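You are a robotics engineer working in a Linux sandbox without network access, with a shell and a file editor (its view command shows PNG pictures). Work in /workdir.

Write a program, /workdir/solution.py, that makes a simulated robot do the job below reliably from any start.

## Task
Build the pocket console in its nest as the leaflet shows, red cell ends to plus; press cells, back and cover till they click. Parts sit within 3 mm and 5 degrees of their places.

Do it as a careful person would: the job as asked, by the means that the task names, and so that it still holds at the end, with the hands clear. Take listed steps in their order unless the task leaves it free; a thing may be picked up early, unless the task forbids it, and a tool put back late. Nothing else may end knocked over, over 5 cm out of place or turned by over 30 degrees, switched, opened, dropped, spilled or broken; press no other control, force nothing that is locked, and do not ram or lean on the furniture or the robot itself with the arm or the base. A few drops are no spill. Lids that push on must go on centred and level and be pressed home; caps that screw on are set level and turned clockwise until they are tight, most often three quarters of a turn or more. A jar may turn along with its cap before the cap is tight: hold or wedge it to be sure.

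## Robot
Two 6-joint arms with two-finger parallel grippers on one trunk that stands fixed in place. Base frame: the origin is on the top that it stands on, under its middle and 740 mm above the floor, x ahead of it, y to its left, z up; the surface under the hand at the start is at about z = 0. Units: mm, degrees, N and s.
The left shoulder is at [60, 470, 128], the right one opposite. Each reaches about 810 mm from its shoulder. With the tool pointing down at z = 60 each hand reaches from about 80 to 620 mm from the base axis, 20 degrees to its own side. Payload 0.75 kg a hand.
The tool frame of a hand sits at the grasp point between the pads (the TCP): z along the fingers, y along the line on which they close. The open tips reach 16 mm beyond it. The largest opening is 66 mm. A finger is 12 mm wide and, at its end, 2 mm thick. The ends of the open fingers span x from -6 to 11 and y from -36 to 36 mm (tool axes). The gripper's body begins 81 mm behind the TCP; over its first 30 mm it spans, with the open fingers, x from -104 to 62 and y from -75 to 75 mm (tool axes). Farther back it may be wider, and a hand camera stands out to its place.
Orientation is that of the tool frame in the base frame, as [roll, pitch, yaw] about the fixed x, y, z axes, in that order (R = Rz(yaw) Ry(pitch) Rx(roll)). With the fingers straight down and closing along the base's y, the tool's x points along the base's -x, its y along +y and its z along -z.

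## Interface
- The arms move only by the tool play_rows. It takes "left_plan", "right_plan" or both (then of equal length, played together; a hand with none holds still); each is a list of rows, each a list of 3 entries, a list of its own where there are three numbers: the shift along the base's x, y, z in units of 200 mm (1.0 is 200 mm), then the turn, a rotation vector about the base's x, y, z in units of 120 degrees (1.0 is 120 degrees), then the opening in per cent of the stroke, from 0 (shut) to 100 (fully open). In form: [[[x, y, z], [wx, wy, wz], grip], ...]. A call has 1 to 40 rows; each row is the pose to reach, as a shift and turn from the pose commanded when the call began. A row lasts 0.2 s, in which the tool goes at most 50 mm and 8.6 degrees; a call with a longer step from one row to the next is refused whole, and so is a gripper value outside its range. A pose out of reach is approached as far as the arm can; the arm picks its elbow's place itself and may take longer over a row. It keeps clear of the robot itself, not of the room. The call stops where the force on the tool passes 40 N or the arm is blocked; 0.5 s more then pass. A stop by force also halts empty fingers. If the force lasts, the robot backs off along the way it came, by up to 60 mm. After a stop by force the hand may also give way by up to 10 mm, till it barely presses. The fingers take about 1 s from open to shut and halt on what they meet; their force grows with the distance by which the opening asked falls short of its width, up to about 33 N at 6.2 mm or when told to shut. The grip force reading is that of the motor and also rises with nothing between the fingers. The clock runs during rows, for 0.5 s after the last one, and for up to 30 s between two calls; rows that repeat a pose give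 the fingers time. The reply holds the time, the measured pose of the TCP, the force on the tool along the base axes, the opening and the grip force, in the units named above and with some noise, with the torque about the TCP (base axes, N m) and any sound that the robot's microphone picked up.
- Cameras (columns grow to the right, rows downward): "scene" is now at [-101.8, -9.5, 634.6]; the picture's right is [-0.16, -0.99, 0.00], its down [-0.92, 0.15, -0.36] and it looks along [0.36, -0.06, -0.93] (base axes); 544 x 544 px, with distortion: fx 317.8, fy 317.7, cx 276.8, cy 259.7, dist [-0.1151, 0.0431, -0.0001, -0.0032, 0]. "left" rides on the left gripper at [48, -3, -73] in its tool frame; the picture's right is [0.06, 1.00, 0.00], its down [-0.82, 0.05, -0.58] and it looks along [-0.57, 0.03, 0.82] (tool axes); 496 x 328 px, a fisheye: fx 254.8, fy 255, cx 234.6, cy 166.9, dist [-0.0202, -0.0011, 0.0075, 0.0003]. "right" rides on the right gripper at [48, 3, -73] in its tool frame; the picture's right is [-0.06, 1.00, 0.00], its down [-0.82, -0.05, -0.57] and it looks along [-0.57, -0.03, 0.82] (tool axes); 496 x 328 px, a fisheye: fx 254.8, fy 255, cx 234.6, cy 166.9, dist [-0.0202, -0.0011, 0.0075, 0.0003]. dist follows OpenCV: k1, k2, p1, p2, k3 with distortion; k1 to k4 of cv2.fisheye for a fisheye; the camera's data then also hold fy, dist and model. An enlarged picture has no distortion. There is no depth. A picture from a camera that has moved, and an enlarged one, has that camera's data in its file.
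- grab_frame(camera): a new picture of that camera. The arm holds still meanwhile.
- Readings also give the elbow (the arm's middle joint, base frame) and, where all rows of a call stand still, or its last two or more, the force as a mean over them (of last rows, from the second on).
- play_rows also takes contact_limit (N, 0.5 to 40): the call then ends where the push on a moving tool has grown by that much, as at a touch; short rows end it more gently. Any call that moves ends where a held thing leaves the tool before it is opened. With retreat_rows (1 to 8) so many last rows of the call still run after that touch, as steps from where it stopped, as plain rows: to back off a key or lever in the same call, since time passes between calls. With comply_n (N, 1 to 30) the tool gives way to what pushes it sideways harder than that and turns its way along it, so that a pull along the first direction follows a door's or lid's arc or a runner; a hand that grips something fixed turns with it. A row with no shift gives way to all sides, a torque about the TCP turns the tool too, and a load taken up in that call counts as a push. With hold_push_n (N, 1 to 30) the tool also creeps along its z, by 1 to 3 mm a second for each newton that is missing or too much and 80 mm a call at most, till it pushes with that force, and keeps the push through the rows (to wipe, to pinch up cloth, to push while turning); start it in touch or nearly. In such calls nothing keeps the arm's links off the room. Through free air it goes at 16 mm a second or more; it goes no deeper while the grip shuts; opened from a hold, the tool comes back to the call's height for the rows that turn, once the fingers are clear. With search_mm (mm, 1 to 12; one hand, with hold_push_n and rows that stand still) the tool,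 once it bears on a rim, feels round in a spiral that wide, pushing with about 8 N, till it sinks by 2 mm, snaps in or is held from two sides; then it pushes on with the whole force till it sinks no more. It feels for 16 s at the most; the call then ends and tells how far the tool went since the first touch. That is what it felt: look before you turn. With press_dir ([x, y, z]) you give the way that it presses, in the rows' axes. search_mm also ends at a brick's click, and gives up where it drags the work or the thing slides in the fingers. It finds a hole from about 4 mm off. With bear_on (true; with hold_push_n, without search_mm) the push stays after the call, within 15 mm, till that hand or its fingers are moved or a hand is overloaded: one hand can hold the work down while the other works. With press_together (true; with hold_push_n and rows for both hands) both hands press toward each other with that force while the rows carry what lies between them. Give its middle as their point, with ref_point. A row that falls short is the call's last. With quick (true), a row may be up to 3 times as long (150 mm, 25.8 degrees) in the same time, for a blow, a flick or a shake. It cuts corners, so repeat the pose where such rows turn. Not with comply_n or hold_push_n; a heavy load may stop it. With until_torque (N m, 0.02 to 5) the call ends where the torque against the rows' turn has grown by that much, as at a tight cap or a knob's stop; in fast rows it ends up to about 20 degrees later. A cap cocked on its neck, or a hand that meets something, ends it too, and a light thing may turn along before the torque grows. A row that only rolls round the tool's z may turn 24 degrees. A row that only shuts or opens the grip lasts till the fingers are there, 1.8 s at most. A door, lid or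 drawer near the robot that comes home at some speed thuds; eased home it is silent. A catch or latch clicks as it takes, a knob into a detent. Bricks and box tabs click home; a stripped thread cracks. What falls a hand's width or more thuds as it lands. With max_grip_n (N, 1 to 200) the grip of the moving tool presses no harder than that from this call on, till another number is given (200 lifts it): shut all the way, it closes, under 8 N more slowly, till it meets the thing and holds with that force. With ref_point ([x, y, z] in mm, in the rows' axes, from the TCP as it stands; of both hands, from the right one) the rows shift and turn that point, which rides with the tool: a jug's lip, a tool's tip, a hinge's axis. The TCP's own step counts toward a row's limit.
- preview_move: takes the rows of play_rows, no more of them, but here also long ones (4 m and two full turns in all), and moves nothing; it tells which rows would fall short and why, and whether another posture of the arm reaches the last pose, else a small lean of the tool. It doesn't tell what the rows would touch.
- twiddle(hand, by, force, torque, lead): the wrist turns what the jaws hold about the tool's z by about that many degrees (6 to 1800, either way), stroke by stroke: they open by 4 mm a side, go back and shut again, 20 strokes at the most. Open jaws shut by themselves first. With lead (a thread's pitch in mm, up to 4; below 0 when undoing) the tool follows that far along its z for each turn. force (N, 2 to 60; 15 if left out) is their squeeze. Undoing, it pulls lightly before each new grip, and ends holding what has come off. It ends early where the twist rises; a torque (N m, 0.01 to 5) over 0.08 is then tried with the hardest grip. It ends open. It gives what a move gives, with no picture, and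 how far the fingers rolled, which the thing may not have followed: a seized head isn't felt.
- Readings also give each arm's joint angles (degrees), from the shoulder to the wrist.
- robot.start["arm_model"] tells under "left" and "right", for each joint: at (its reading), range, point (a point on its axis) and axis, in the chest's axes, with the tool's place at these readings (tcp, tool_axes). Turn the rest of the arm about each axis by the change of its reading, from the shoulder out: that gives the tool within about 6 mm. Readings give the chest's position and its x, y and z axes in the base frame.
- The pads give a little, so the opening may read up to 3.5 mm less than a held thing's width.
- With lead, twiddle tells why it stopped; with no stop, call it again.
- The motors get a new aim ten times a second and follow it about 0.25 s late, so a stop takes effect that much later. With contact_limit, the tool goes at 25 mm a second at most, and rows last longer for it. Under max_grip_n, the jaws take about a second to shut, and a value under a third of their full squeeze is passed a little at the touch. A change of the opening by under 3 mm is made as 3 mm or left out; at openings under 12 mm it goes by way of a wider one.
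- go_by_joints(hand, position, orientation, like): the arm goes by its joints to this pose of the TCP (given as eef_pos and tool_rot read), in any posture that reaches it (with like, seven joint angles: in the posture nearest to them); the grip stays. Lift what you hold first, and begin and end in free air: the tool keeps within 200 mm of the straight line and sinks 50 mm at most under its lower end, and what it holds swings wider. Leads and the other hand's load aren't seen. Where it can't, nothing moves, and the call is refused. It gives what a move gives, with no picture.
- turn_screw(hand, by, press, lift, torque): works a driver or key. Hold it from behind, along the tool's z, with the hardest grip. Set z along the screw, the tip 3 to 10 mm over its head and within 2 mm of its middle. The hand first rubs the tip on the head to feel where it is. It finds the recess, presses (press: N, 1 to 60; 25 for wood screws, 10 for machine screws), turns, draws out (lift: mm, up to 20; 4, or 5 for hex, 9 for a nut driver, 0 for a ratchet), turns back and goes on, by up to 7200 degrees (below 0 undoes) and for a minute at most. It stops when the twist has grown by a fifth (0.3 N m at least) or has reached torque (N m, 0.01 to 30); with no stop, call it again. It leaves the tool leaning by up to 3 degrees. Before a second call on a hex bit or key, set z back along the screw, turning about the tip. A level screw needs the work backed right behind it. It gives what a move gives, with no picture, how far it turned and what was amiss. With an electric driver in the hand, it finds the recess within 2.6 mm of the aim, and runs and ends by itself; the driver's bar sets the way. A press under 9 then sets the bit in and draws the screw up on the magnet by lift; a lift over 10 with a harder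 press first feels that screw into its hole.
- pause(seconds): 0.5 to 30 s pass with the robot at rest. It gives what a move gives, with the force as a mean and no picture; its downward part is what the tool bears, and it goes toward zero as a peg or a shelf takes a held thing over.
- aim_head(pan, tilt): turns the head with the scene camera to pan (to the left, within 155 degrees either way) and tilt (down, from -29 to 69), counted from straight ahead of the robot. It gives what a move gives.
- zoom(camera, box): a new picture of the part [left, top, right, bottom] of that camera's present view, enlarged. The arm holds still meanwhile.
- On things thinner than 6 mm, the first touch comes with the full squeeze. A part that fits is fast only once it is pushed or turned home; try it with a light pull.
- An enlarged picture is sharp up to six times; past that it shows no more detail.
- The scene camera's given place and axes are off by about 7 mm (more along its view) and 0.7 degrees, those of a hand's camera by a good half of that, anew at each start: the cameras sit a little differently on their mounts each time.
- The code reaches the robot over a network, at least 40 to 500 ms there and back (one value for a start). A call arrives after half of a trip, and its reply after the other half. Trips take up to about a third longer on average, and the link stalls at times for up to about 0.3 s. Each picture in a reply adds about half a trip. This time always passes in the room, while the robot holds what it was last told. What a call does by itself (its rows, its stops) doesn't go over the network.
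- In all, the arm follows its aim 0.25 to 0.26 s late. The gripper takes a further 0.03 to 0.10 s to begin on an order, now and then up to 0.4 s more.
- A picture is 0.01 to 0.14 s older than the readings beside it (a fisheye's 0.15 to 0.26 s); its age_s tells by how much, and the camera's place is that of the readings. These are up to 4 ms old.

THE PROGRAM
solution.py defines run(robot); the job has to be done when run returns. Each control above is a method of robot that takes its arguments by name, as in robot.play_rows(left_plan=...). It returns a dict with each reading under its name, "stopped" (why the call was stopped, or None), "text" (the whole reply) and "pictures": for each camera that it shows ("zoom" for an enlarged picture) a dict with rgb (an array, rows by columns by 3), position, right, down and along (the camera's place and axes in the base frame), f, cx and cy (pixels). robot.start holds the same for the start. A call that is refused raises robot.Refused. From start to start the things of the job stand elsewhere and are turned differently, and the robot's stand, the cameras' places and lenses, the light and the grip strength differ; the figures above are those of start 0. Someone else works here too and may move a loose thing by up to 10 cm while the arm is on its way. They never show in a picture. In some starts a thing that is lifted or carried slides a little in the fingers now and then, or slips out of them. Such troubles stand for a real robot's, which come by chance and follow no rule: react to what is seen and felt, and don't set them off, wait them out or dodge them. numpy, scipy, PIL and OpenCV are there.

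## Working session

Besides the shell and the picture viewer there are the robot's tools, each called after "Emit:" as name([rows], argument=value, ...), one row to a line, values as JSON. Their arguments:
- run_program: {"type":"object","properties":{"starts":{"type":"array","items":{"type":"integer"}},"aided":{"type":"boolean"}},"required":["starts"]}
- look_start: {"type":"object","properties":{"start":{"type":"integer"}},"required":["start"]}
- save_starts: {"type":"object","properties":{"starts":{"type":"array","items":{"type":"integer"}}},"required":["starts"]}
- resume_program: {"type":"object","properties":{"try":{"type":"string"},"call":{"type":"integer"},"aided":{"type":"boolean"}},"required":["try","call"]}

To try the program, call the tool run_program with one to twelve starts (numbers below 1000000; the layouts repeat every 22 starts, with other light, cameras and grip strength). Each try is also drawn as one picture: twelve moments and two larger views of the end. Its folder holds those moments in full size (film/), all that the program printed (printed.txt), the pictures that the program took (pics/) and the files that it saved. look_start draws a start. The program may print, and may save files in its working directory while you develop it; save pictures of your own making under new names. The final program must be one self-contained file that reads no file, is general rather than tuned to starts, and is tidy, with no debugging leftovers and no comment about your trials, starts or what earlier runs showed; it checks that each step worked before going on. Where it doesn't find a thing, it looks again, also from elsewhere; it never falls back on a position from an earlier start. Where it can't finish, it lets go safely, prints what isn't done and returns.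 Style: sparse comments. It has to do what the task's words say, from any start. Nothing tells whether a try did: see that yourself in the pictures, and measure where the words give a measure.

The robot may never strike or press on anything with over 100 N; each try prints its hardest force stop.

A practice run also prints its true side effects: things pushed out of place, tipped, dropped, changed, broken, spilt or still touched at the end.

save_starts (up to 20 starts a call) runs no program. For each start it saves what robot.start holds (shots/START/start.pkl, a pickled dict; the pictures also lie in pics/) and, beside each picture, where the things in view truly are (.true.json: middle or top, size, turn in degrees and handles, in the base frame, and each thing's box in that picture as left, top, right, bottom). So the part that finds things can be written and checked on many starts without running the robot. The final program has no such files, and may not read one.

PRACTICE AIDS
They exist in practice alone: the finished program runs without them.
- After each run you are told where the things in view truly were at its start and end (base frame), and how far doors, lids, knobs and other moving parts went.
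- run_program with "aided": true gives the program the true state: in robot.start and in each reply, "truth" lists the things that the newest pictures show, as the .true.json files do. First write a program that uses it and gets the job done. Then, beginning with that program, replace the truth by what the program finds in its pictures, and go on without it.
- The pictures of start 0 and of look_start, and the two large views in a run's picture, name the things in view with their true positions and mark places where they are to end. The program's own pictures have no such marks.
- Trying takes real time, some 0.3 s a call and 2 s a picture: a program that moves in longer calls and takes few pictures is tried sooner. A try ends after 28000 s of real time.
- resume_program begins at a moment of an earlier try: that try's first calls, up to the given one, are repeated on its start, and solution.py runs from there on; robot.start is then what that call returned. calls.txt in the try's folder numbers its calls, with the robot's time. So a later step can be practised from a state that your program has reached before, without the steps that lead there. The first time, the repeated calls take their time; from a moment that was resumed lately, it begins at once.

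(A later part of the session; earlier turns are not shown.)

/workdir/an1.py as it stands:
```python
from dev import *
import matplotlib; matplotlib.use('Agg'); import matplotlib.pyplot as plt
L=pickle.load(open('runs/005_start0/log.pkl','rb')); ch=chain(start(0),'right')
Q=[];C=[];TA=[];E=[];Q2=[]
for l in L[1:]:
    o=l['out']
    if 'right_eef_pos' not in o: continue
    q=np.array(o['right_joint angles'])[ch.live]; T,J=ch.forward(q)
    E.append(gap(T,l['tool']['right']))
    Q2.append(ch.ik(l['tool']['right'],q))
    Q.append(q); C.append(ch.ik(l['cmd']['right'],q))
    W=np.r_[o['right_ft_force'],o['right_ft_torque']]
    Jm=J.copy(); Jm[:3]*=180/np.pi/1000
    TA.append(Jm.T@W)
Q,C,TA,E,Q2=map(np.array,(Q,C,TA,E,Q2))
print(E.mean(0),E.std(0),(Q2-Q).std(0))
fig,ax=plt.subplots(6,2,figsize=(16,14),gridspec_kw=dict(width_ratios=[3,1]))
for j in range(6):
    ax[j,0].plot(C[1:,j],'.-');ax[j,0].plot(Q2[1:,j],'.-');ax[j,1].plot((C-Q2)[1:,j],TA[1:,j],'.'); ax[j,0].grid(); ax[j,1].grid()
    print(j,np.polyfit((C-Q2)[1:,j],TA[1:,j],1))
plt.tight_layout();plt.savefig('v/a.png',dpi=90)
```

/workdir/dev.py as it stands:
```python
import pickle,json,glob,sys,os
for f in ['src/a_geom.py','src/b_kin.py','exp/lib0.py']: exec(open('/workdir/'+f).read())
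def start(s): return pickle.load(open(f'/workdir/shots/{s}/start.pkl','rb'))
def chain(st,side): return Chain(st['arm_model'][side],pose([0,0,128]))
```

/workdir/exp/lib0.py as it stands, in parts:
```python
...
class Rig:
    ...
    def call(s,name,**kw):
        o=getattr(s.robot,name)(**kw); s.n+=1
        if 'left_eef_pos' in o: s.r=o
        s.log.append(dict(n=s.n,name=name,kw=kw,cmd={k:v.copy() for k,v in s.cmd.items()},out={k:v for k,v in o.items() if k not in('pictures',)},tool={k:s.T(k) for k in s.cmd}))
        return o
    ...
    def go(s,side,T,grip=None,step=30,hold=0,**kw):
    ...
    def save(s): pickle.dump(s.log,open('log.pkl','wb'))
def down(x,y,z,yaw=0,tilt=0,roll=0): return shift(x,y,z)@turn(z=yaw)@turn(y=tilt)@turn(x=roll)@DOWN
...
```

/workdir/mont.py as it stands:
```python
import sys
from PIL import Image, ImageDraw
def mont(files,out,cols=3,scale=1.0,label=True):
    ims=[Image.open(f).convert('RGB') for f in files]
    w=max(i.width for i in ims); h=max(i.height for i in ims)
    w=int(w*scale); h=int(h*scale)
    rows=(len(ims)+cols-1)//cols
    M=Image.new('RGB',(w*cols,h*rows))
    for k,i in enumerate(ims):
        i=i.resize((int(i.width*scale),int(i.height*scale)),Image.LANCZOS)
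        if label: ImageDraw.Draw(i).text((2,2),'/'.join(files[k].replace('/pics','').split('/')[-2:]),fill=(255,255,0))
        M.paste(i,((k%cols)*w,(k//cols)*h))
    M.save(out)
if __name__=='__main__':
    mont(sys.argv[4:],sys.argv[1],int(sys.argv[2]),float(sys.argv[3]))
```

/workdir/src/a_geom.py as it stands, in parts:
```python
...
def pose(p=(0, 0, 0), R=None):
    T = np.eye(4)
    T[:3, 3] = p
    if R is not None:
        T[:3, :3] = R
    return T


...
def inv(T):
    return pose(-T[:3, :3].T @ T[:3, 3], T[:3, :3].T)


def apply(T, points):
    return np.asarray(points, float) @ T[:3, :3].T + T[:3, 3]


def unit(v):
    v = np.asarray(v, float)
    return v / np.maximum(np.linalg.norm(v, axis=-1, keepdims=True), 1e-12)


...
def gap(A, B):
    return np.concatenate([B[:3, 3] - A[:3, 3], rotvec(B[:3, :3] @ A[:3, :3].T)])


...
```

```bash
cd /workdir; pip list 2>/dev/null; which gcc g++ cc clang; cat >> dev.py <<'EOF'
COL=[(200,0,0),(0,0,220),(0,150,0),(200,120,0),(150,0,150),(0,160,160)]
def plot(series,w=700,h=220,title='',dots=False,ylim=None):
    im=np.full((h,w,3),255,np.uint8)
    S=[(np.arange(len(s)),np.asarray(s)) if not isinstance(s,tuple) else (np.asarray(s[0]),np.asarray(s[1])) for s in series]
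    x0=min(s[0].min() for s in S);x1=max(s[0].max() for s in S);y0=min(s[1].min() for s in S);y1=max(s[1].max() for s in S)
    if ylim: y0,y1=ylim
    f=lambda x,y:(int(50+(x-x0)/(x1-x0+1e-9)*(w-60)),int(h-18-(y-y0)/(y1-y0+1e-9)*(h-30)))
    for v in np.linspace(y0,y1,5):
        cv2.line(im,f(x0,v),f(x1,v),(220,220,220)); cv2.putText(im,f'{v:.2f}',(0,f(x0,v)[1]+3),0,.35,(0,0,0))
    for v in np.linspace(x0,x1,5): cv2.putText(im,f'{v:.2f}',(f(v,y0)[0]-20,h-3),0,.35,(0,0,0))
    for k,(x,y) in enumerate(S):
        P=[f(a,b) for a,b in zip(x,y)]
        for p in P: cv2.circle(im,p,2,COL[k%6],-1)
        if not dots: cv2.polylines(im,[np.array(P)],False,COL[k%6],1,cv2.LINE_AA)
    cv2.putText(im,title,(60,12),0,.45,(0,0,0))
    return im
def savepng(f,im): cv2.imwrite(f,np.ascontiguousarray(im[...,::-1]))
EOF
python3 - <<'EOF'
s=open('/workdir/an1.py').read()
s=s.replace("import matplotlib; matplotlib.use('Agg'); import matplotlib.pyplot as plt\n","")
s=s[:s.index('fig,ax')]+'''
savepng('v/a.png',np.vstack([np.hstack([plot([C[1:,j],Q2[1:,j]],w=900,h=170),plot([((C-Q2)[1:,j],TA[1:,j])],w=350,h=170,dots=True)]) for j in range(6)]))
for j in range(6): print(j,np.polyfit((C-Q2)[1:,j],TA[1:,j],1))
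'''
open('/workdir/an1.py','w').write(s)
EOF
python3 an1.py
```

```text
[ 0.06  0.05 -0.04  0.01  0.01 -0.03] [0.24 0.21 0.29 0.06 0.04 0.05] [0.03 0.04 0.05 0.04 0.05 0.05]
0 [-0.74 -0.21]
1 [0.04 0.27]
2 [-6.45 -5.  ]
3 [0.02 0.02]
4 [ 3.27 -0.47]
5 [-0.06 -0.01]which: no gcc in (/usr/local/sbin:/usr/local/bin:/usr/sbin:/usr/bin:/sbin:/bin)
which: no g++ in (/usr/local/sbin:/usr/local/bin:/usr/sbin:/usr/bin:/sbin:/bin)
which: no cc in (/usr/local/sbin:/usr/local/bin:/usr/sbin:/usr/bin:/sbin:/bin)
which: no clang in (/usr/local/sbin:/usr/local/bin:/usr/sbin:/usr/bin:/sbin:/bin)
```

View /workdir/v/a.png

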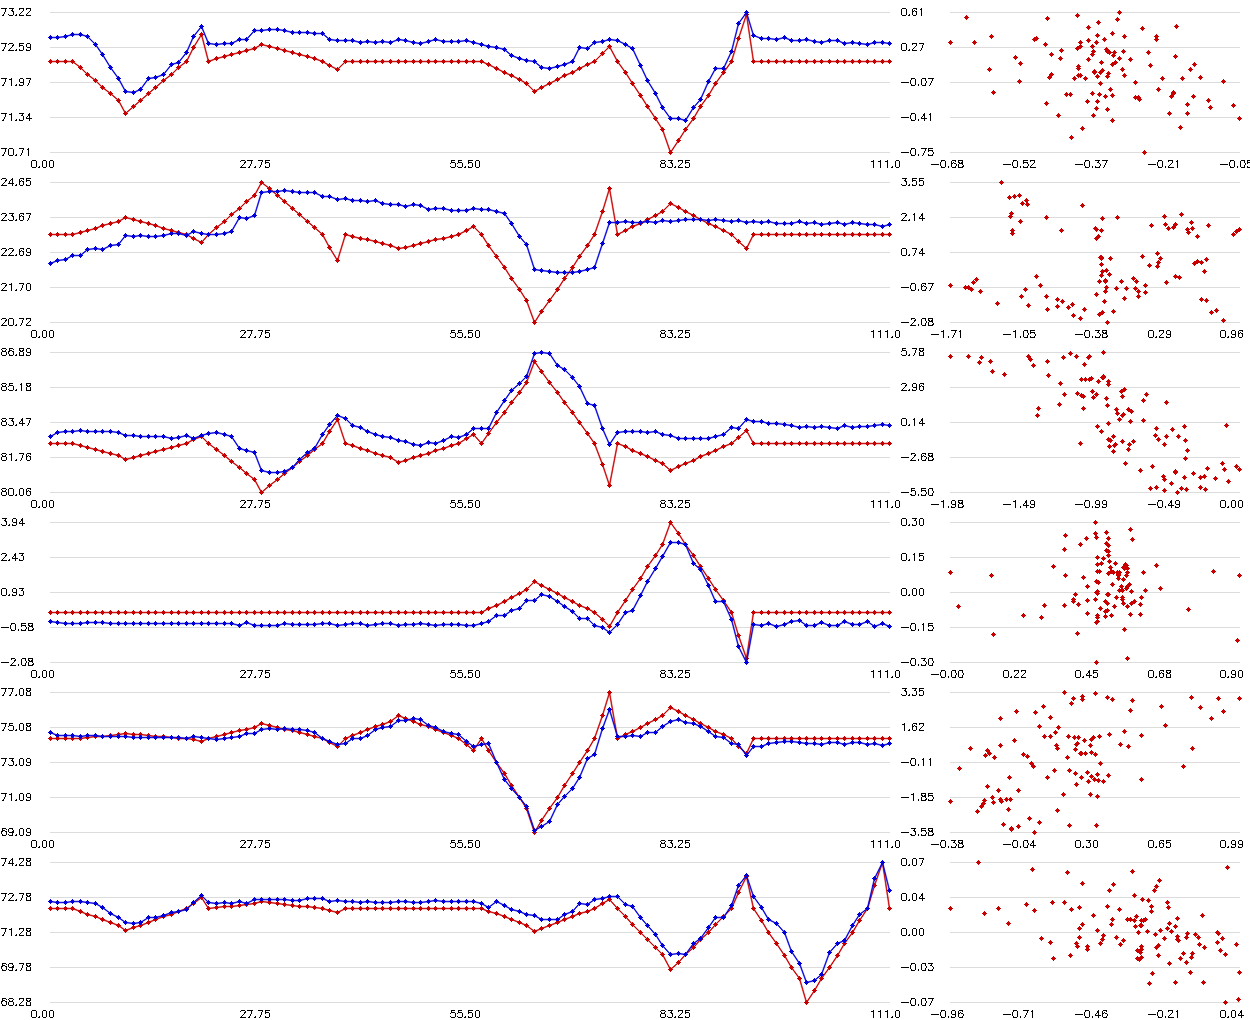

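View /workdir/v/b.png

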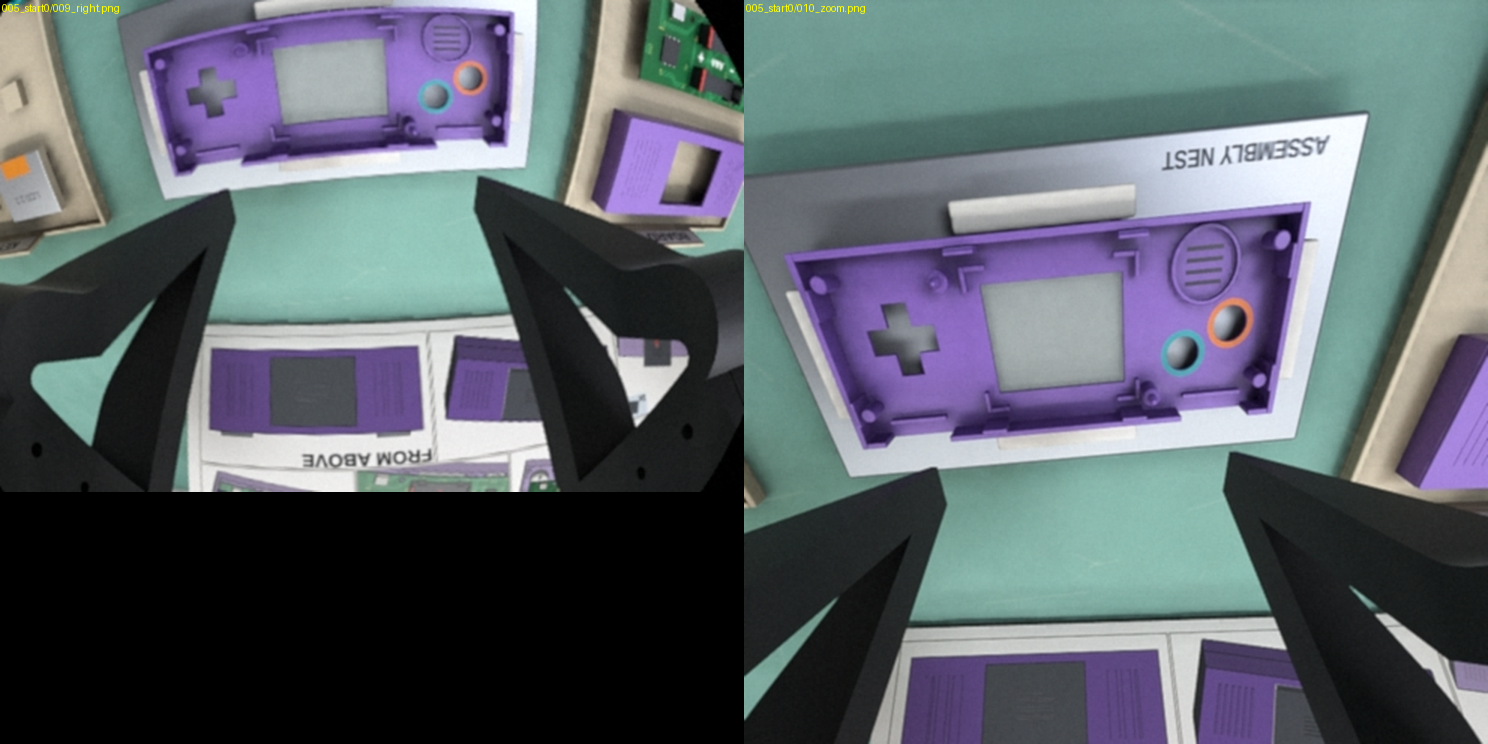

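```bash
cd /workdir; cat runs/005_start0/pics/009_right.json; echo; cat runs/005_start0/pics/010_zoom.json; echo; cat > src/c_cam.py <<'EOF'


# ---------------------------------------------------------------- pictures

class View:
    """A picture with its lens; T is the camera's pose in the frame that is worked in."""

    def __init__(self, data):
        self.rgb = np.asarray(data["rgb"])
        self.f = np.array([data["f"], data.get("fy", data["f"])], float)
        self.c = np.array([data["cx"], data["cy"]], float)
        self.k = np.asarray(data["dist"], float) if "dist" in data else None
        self.fisheye = data.get("model") == "fisheye"
        u, _, v = np.linalg.svd(np.array([data["right"], data["down"], data["along"]], float).T)
        self.T = pose(data["position"], u @ v)
        self.size = np.array(self.rgb.shape[1::-1])

    def pixel(self, local):
        xy = local[..., :2] / np.maximum(local[..., 2:], 1e-3)
        if self.k is not None:
            k, r2 = self.k, np.sum(xy ** 2, -1, keepdims=True) + 1e-12
            if self.fisheye:
                a = np.arctan(np.sqrt(r2))
                xy = xy / np.sqrt(r2) * a * (1 + k[0] * a ** 2 + k[1] * a ** 4 + k[2] * a ** 6 + k[3] * a ** 8)
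            else:
                cross = 2 * xy[..., :1] * xy[..., 1:]
                xy = xy * (1 + k[0] * r2 + k[1] * r2 ** 2) + cross * k[[2, 3]] + (r2 + 2 * xy ** 2) * k[[3, 2]]
        return xy * self.f + self.c

    def project(self, points):
        return self.pixel(apply(inv(self.T), points))

    def rays(self, pixels):
        xy = (np.asarray(pixels, float) - self.c) / self.f
        if self.k is not None:
            flat = xy.reshape(-1, 1, 2)
            undo = cv2.fisheye.undistortPoints if self.fisheye else cv2.undistortPoints
            xy = undo(flat, np.eye(3), self.k).reshape(xy.shape)
        return unit(np.concatenate([xy, np.ones_like(xy[..., :1])], -1)) @ self.T[:3, :3].T

    def on_level(self, pixels, z):
        d = self.rays(pixels)
        return self.T[:3, 3] + d * (z - self.T[2, 3]) / np.minimum(d[..., 2:], -1e-3)

    def inside(self, pixels, margin=0):
        return np.all((pixels >= margin) & (pixels <= self.size - 1 - margin), -1)
EOF
cat >> exp/lib0.py <<'EOF'
def zoom_at(g,cam,base,pt,half):
    """base: View of that camera with the present pose; half in px"""
    c=base.project(pt); b=[c[0]-half,c[1]-half,c[0]+half,c[1]+half]
    W,H=base.size
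    dx=max(0,-b[0])-max(0,b[2]-W); dy=max(0,-b[1])-max(0,b[3]-H)
    b=[b[0]+dx,b[1]+dy,b[2]+dx,b[3]+dy]
    return g.call('zoom',camera=cam,box=[float(v) for v in b])
def aim(pt,dist,yaw=0,off=20,up=18):
    """tool pose whose camera sees pt at dist, off degrees from the vertical, up degrees above the picture's middle"""
    tilt=-(off-(35-up))
    T=down(0,0,0,yaw,tilt)
    a=np.radians(35-up); p=np.array([48,0,-73])+dist*np.array([-np.sin(a),0,np.cos(a)])
    T[:3,3]=np.asarray(pt,float)-T[:3,:3]@p
    return T
EOF
sed -i "s#'src/b_kin.py',#'src/b_kin.py','src/c_cam.py',#" dev.py
cat >> dev.py <<'EOF'
from PIL import Image
def load(f):
    d=json.load(open(f.replace('.png','.json'))); d['rgb']=np.array(Image.open(f).convert('RGB')); return View(d)
EOF
cat > exp/e2.py <<'EOF'
def run(robot):
    g=Rig(robot)
    g.go('left',down(250,400,250))
    g.go('right',down(200,-130,150))
    def shots(side,T,pts,half):
        g.go(side,T,hold=3)
        b=View(g.call('grab_frame',camera=side)['pictures'][side]); print(side,g.n,T[:3,3])
        for p in pts: zoom_at(g,side,b,p,half)
    F=np.array([170,-30,25])
    for yaw,off in [(0,8),(0,40),(60,35),(-60,35),(130,35),(-130,35)]:
        shots('right',aim(F,175,yaw,off),[F+[0,y,0] for y in(-45,0,45)],55)
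    g.go('right',down(200,-200,150,-60))
    g.go('right',down(200,-250,150,0))
    P=[[192,-219,14],[194,-325,13],[138,-323,13],[90,-231,15],[86,-182,10],[95,-337,8],[139,-371,8]]
    for yaw,off,c in [(0,10,[140,-270,10]),(0,45,[140,-270,10]),(-70,45,[140,-270,10])]:
        shots('right',aim(c,220,yaw,off),P,41)
    g.save()
EOF
cat src/a_geom.py src/b_kin.py src/c_cam.py exp/lib0.py exp/e2.py > solution.py
```

```text
{"position": [147.6, -29.5, 173.9], "right": [0.0563, 0.9984, -0.0032], "down": [0.8127, -0.044, 0.581], "along": [0.58, -0.0354, -0.8139], "f": 254.8, "cx": 234.6, "cy": 166.9, "fy": 255.0, "dist": [-0.0202, -0.0011, 0.0075, 0.0003], "model": "fisheye", "age_s": 0.173}
{"position": [147.6, -29.5, 173.8], "right": [0.0562, 0.9984, -0.0035], "down": [0.8127, -0.0438, 0.581], "along": [0.5799, -0.0355, -0.8139], "f": 284.9, "cx": 224.4, "cy": 359.2, "age_s": 0.17}
```

Emit:
run_program(starts=[0])

```text
start 0: the program ran to its end; ended at 66 s after 61 calls; force stops 0; side effects: none; picture: runs/006_start0/film.png
truly, at the start (base frame, mm): screen module middle [192.0, -219.0, 14.0], turned -90.0 degrees; small speaker middle [95.0, -337.0, 8.0], turned 138.0 degrees; cross keycap middle [139.0, -371.0, 8.0], turned -45.0 degrees; round orange keycap middle [59.0, -238.0, 10.0], turned 62.0 degrees; round teal keycap middle [86.0, -182.0, 10.0], turned -112.0 degrees; shoulder keycap middle [90.0, -231.0, 15.0], turned -90.0 degrees; shoulder keycap middle [90.0, -295.0, 15.0], turned -90.0 degrees; round contact pad middle [194.0, -325.0, 13.0], turned -90.0 degrees; oval contact pad middle [138.0, -323.0, 13.0], turned -90.0 degrees; console main board middle [145.0, 195.0, 20.0], turned -94.0 degrees; small cell middle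 [84.0, 153.0, 14.0], turned -94.0 degrees; small cell middle [52.0, 155.0, 14.0], turned -94.0 degrees; console back middle [219.0, 190.0, 12.0], turned -94.0 degrees; battery cover middle [75.0, 246.0, 15.0], turned -94.0 degrees; pocket console leaflet middle [428.0, 59.0, 133.0], turned -94.0 degrees; console face middle [170.0, -30.0, 29.0], turned -90.0 degrees
truly, at the end (base frame, mm): screen module middle [192.0, -219.0, 14.0], turned -90.0 degrees; small speaker middle [95.0, -337.0, 8.0], turned 138.0 degrees; cross keycap middle [139.0, -371.0, 8.0], turned -45.0 degrees; round orange keycap middle [59.0, -238.0, 10.0], turned 62.0 degrees; round teal keycap middle [86.0, -182.0, 10.0], turned -112.0 degrees; shoulder keycap middle [90.0, -231.0, 15.0], turned -90.0 degrees; shoulder keycap middle [90.0, -295.0, 15.0], turned -90.0 degrees; round contact pad middle [194.0, -325.0, 13.0], turned -90.0 degrees; oval contact pad middle [138.0, -323.0, 13.0], turned -90.0 degrees; console main board middle [145.0, 195.0, 20.0], turned -94.0 degrees; small cell middle [84.0, 153.0, 14.0], turned -94.0 degrees; small cell middle [52.0, 155.0, 14.0], turned -94.0 degrees; console back middle [219.0, 190.0, 12.0], turned -94.0 degrees; battery cover middle [75.0, 246.0, 15.0], turned -94.0 degrees; key tray middle [140.0, -265.0, 15.0], turned -90.0 degrees; console face middle [170.0, -30.0, 29.0], turned -90.0 degrees
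right 4 [181.63 -30.   118.69]
right 9 [130.22 -30.   110.62]
right 14 [153.92 -57.86 113.76]
right 19 [153.92  -2.14 113.76]
right 24 [190.68 -54.64 113.76]
right 29 [190.68  -5.36 113.76]
right 36 [ 140.54 -270.    148.35]
right 45 [  61.09 -270.    123.64]
right 54 [ 113.01 -195.85  123.64]
```

```bash
cd /workdir; p=runs/006_start0/pics; python3 mont.py v/a.png 3 1.0 $p/00[567]_zoom.png $p/01[012]_zoom.png $p/03[012]_zoom.png; python3 mont.py v/b.png 4 0.9 $p/04[6-9]_zoom.png $p/05[0-2]_zoom.png $p/045_right.png $p/05[5-9]_zoom.png $p/06[01]_zoom.png $p/054_right.png
```

```text
Traceback (most recent call last):
  File "/workdir/mont.py", line 15, in <module>
    mont(sys.argv[4:],sys.argv[1],int(sys.argv[2]),float(sys.argv[3]))
    ~~~~^^^^^^^^^^^^^^^^^^^^^^^^^^^^^^^^^^^^^^^^^^^^^^^^^^^^^^^^^^^^^^
  File "/workdir/mont.py", line 4, in mont
    ims=[Image.open(f).convert('RGB') for f in files]
         ~~~~~~~~~~^^^
FileNotFoundError: [Errno 2] No such file or directory: 'runs/006_start0/pics/045_right.png'
```

View /workdir/v/a.png

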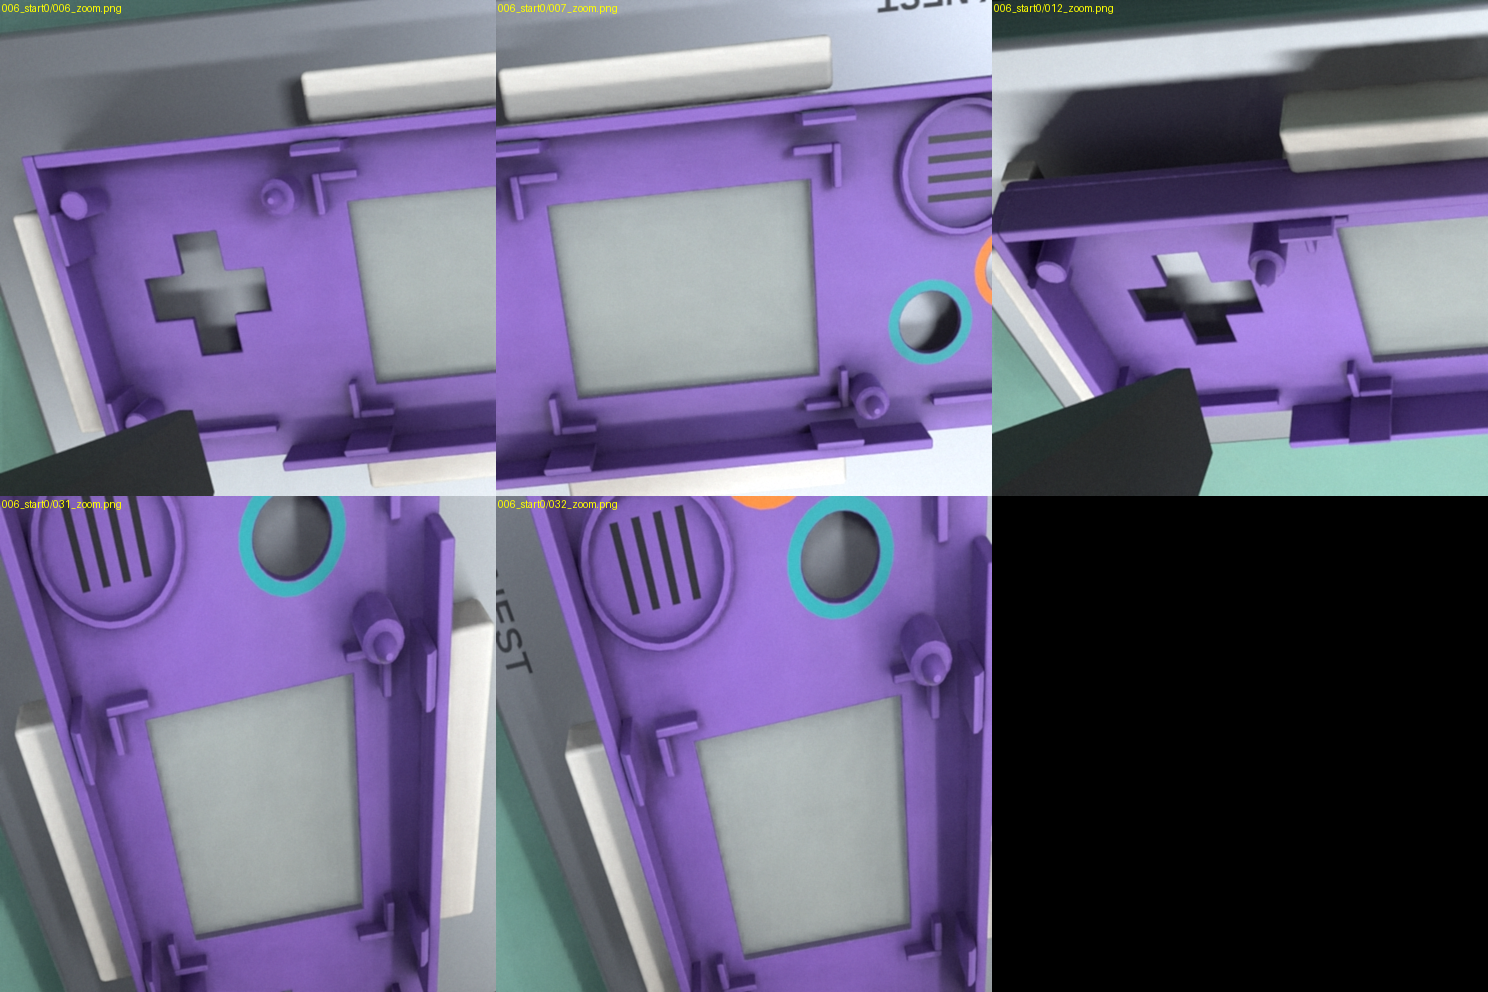

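View /workdir/v/b.png

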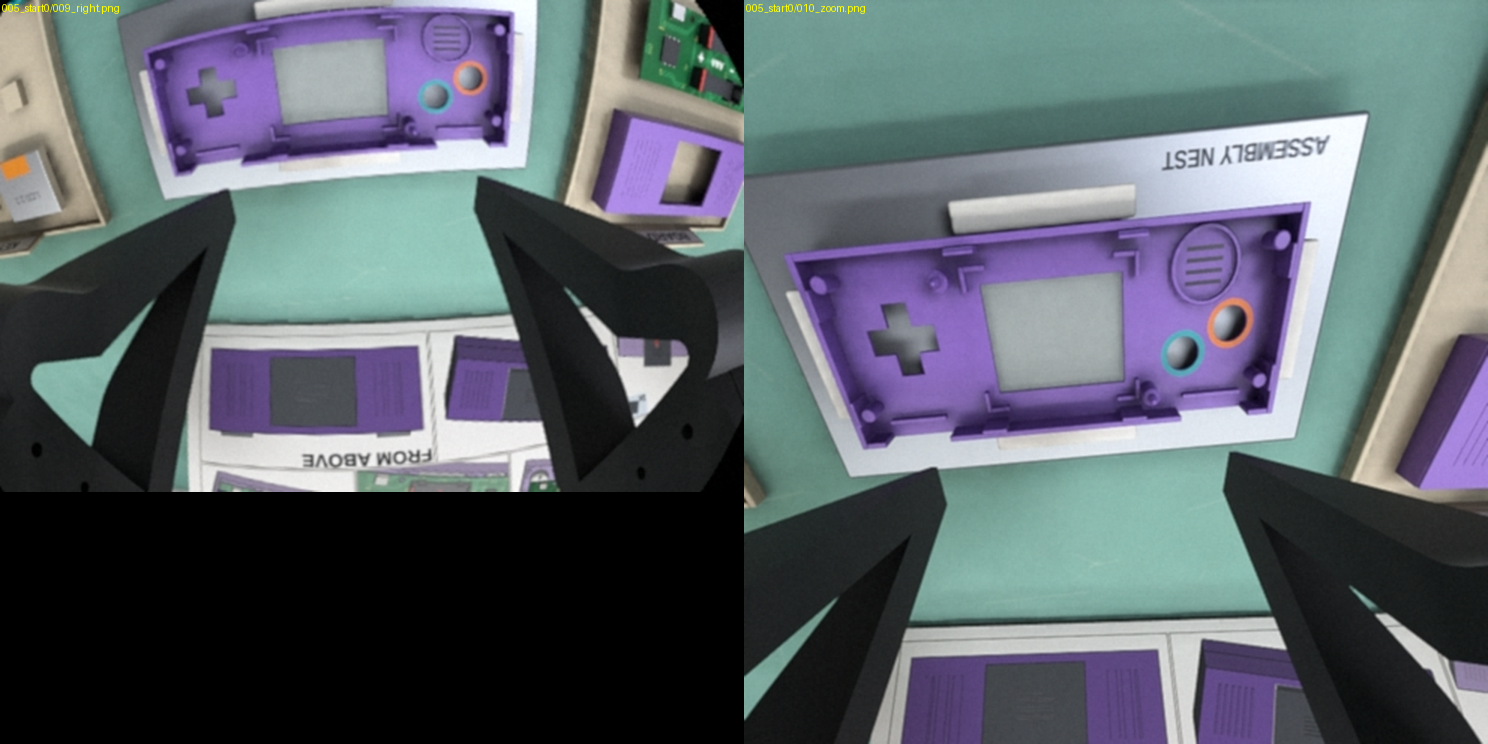

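```bash
cd /workdir; p=runs/006_start0/pics; ls $p | grep png | tr '\n' ' '; python3 mont.py v/b.png 4 0.9 $p/04[6-9]_*.png $p/05[0-3]_*.png $p/05[5-9]_*.png $p/06[0-2]_*.png
```

```text
000_left.png 000_right.png 000_scene.png 005_right.png 006_zoom.png 007_zoom.png 008_zoom.png 011_right.png 012_zoom.png 013_zoom.png 014_zoom.png 017_right.png 018_zoom.png 019_zoom.png 020_zoom.png 023_right.png 024_zoom.png 025_zoom.png 026_zoom.png 028_right.png 029_zoom.png 031_zoom.png 032_zoom.png 035_right.png 036_zoom.png 037_zoom.png 038_zoom.png 043_right.png 045_zoom.png 046_zoom.png 047_zoom.png 048_zoom.png 049_zoom.png 050_zoom.png 051_zoom.png 054_right.png 055_zoom.png 056_zoom.png 057_zoom.png 058_zoom.png 059_zoom.png 060_zoom.png 061_zoom.png 064_right.png 065_zoom.png 066_zoom.png 067_zoom.png 068_zoom.png 069_zoom.png 070_zoom.png 071_zoom.png 
```

View /workdir/v/b.png

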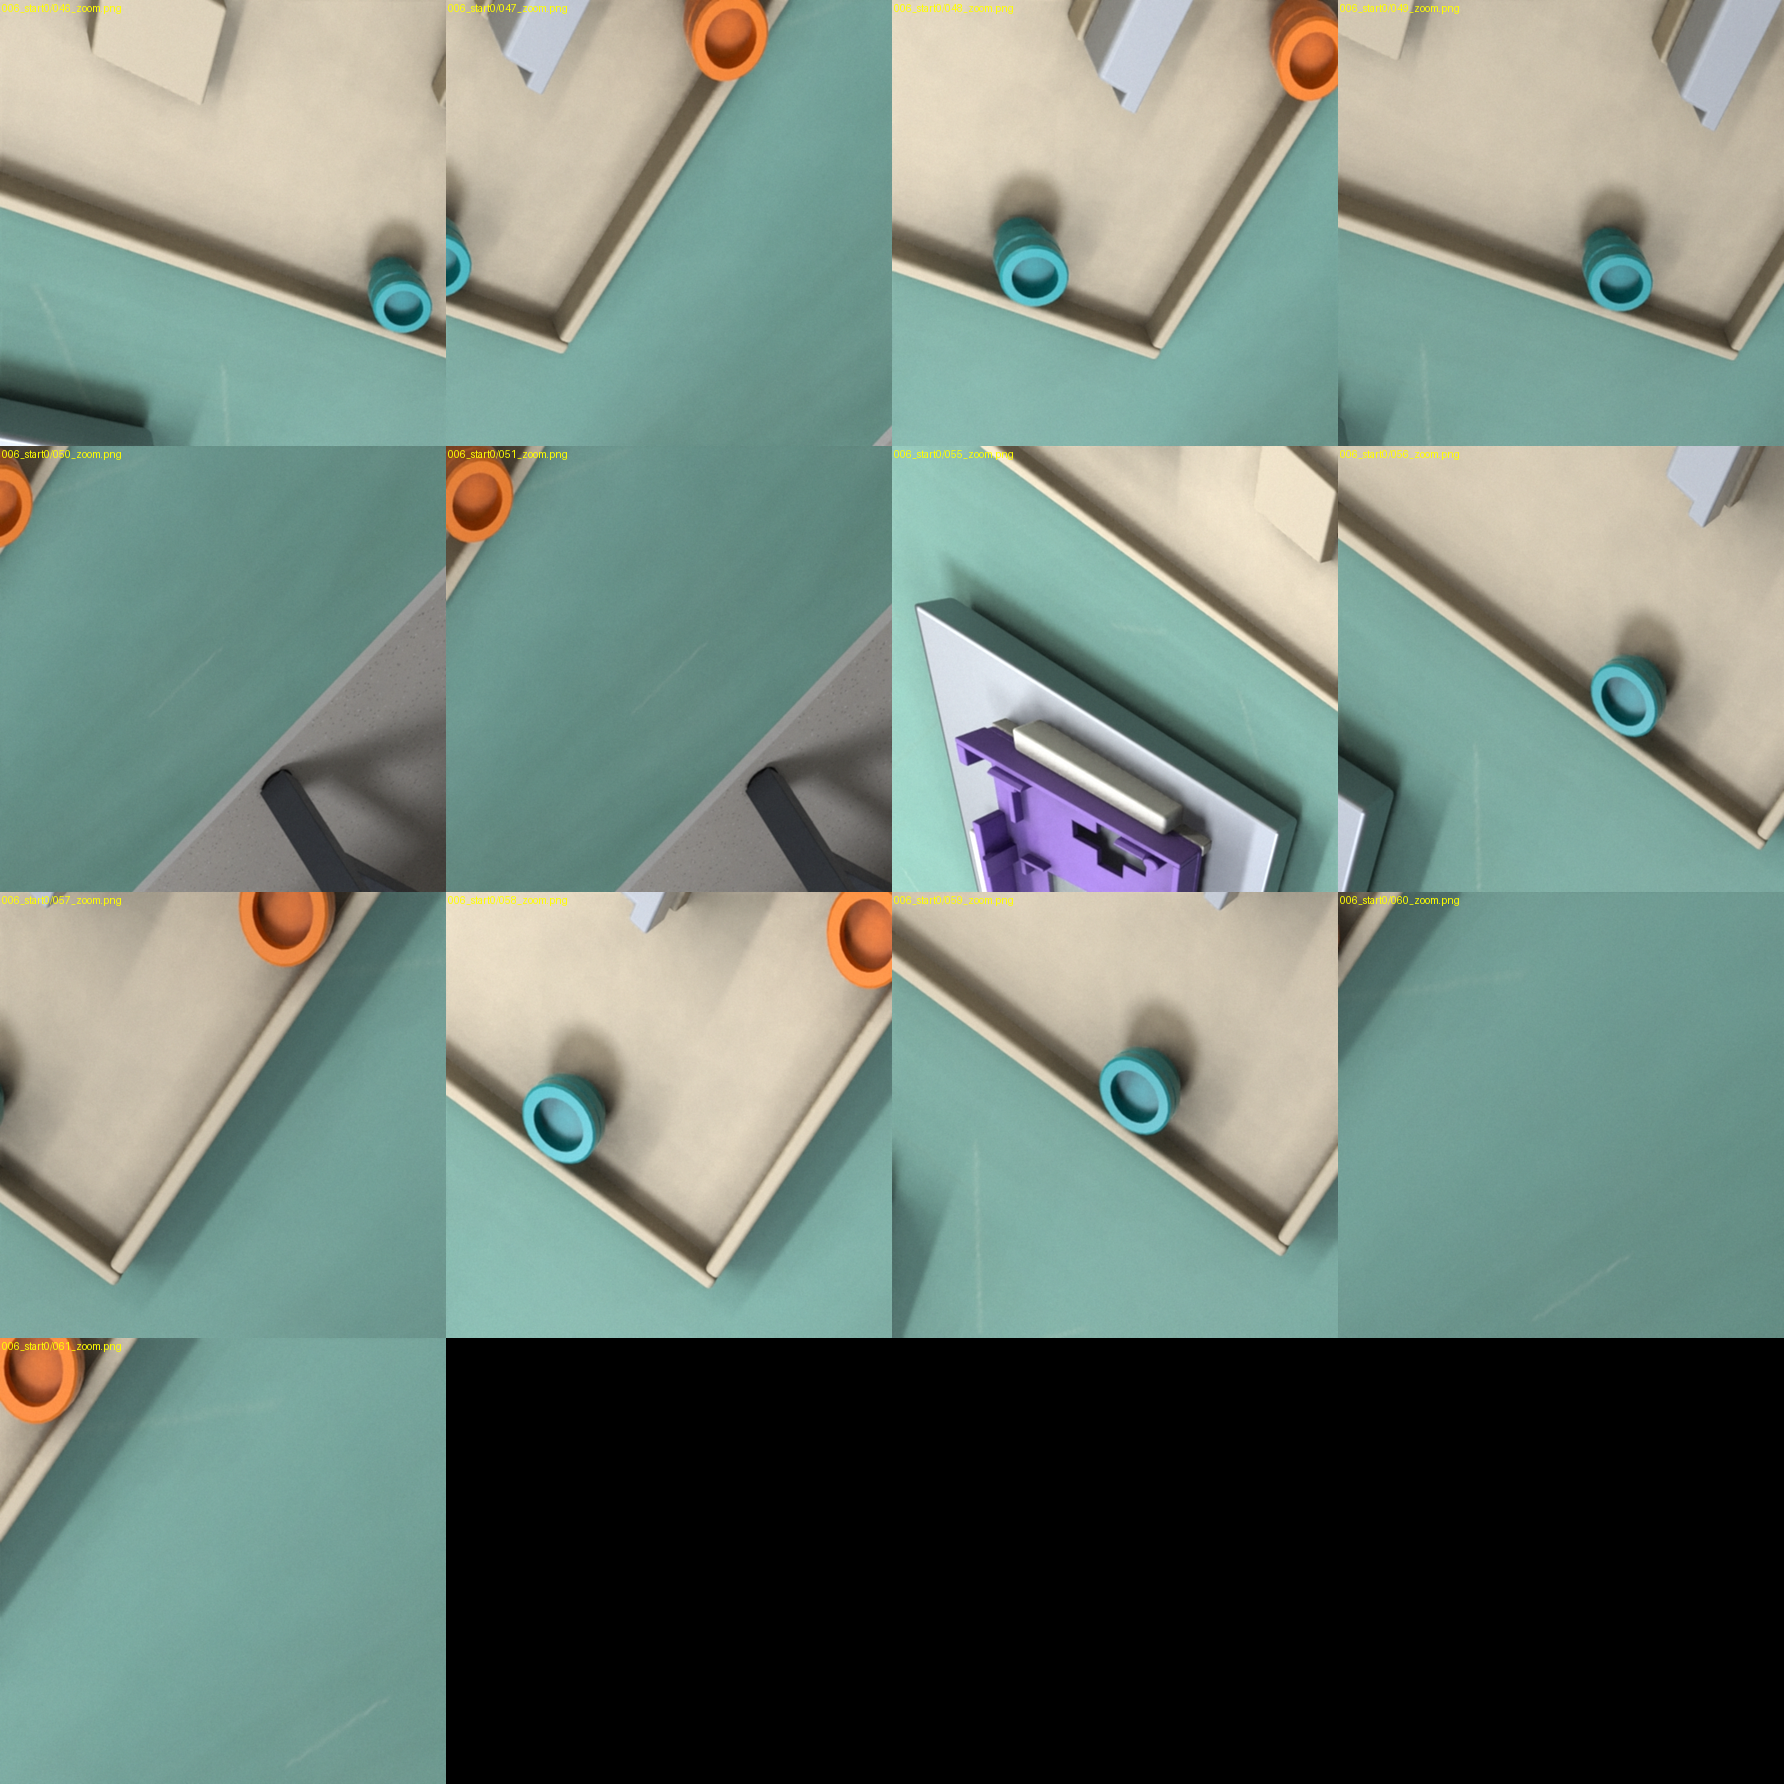

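```bash
cd /workdir; python3 - <<'EOF'
from dev import *
L=pickle.load(open('runs/006_start0/log.pkl','rb'))
for l in L:
    if l['name']=='play_rows':
        o=l['out']; print(l['n'],gap(l['cmd']['right'],l['tool']['right']),o['right_joint angles'],o['stopped'],{k:v for k,v in o.items() if not k.startswith(('left','right','chest','head','text','time','stopped'))})
print([l['out']['text'] for l in L if l['n']==28][0])
EOF
```

```text
1 [-0.2 -0.1 -0.1 -0.1  0.1  0. ] [36.8, -7.9, 0.0, 82.0, 0.0, 106.5, 36.6] None {}
2 [-2.6 -1.8  4.7 -0.1 -0.3  0.2] [68.1, 2.6, 0.0, 100.9, -0.3, 76.4, 67.9] None {}
3 [-0.13 -4.5  -0.99 -0.2  -0.4  -0.27] [70.8, 22.4, 0.0, 80.6, 8.2, 80.1, 69.4] None {}
8 [ -0.82  -1.6  -11.02  -1.38  -0.41   0.21] [91.3, 20.7, 0.0, 89.7, -24.5, 73.0, 98.7] None {}
13 [ -2.12  -2.44 -10.26  -1.31   0.53   0.04] [80.1, 6.5, 0.0, 108.0, -7.5, 50.2, 24.0] None {}
18 [-3.12 -3.06 -2.56 -1.3  -0.54  0.54] [83.7, 36.8, 0.0, 59.6, -11.5, 99.3, 142.8] None {}
23 [-29.18  38.04  -2.46  -0.69   1.91 133.12] [78.2, 38.2, 0.0, 57.0, -1.8, 104.2, 174.9] None {}
28 [-28.98  39.26 -19.46  -1.57   2.57 132.3 ] [85.6, 33.9, 0.0, 67.7, -18.6, 79.2, 86.5] None {}
33 [-27.5   41.8   -0.5   20.55 -34.59 125.98] [59.0, -18.3, 0.0, 130.5, 27.3, 44.3, -27.0] None {}
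34 [-31.6   38.1    1.3   41.92   0.46 125.14] [45.4, -7.3, 0.0, 120.0, 31.8, 81.6, -93.1] None {}
35 [-26.14  40.3   -1.15  56.72   1.44 119.22] [48.3, -12.1, 0.0, 128.6, 37.0, 82.8, -91.9] None {}
44 [-27.89  40.3    1.26 -22.87   1.1  130.72] [94.9, -27.1, 0.0, 137.1, 2.1, 57.5, -39.7] None {}
53 [-30.91  35.65  -0.64  -7.79  21.89 130.71] [93.4, -9.2, 0.0, 121.9, -13.3, 61.9, 35.2] None {}
time: 36.9
left_eef_pos: [249.4, 402.0, 260.9]
left_tool_rot: [-179.1, -0.2, -180.0]
left_ft_force: [1.9, -1.0, 0.2]
left_mean force: [2.32, -0.86, 0.24]
left_ft_torque: [0.01, -0.09, 0.03]
left_grip_width: 66.1
left_finger_force: 0.1
left_joint angles: [18.9, -29.5, 0.0, 111.5, 0.9, 98.0, 19.0]
left_elbow: [-31.2, 500.7, 418.1]
right_eef_pos: [161.7, 33.9, 94.3]
right_tool_rot: [-177.5, 18.2, -176.9]
right_ft_force: [1.8, 16.2, -2.1]
right_mean force: [1.7, 20.91, 0.11]
right_ft_torque: [0.14, 0.04, 0.03]
right_grip_width: 66.1
right_finger_force: 0.1
right_joint angles: [85.6, 33.9, 0.0, 67.7, -18.6, 79.2, 86.5]
right_elbow: [76.9, -254.0, 343.9]
right joints allow a turn about the tool's z of: [80.0, -260.0]
chest position: [0.1, 0.0, 127.9]
chest axes: [[1.0, 0.0, 0.0], [0.0, 1.0, 0.0], [0.0, 0.0, 1.0]]
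head pan, tilt: [-9.3, 68.8]
```

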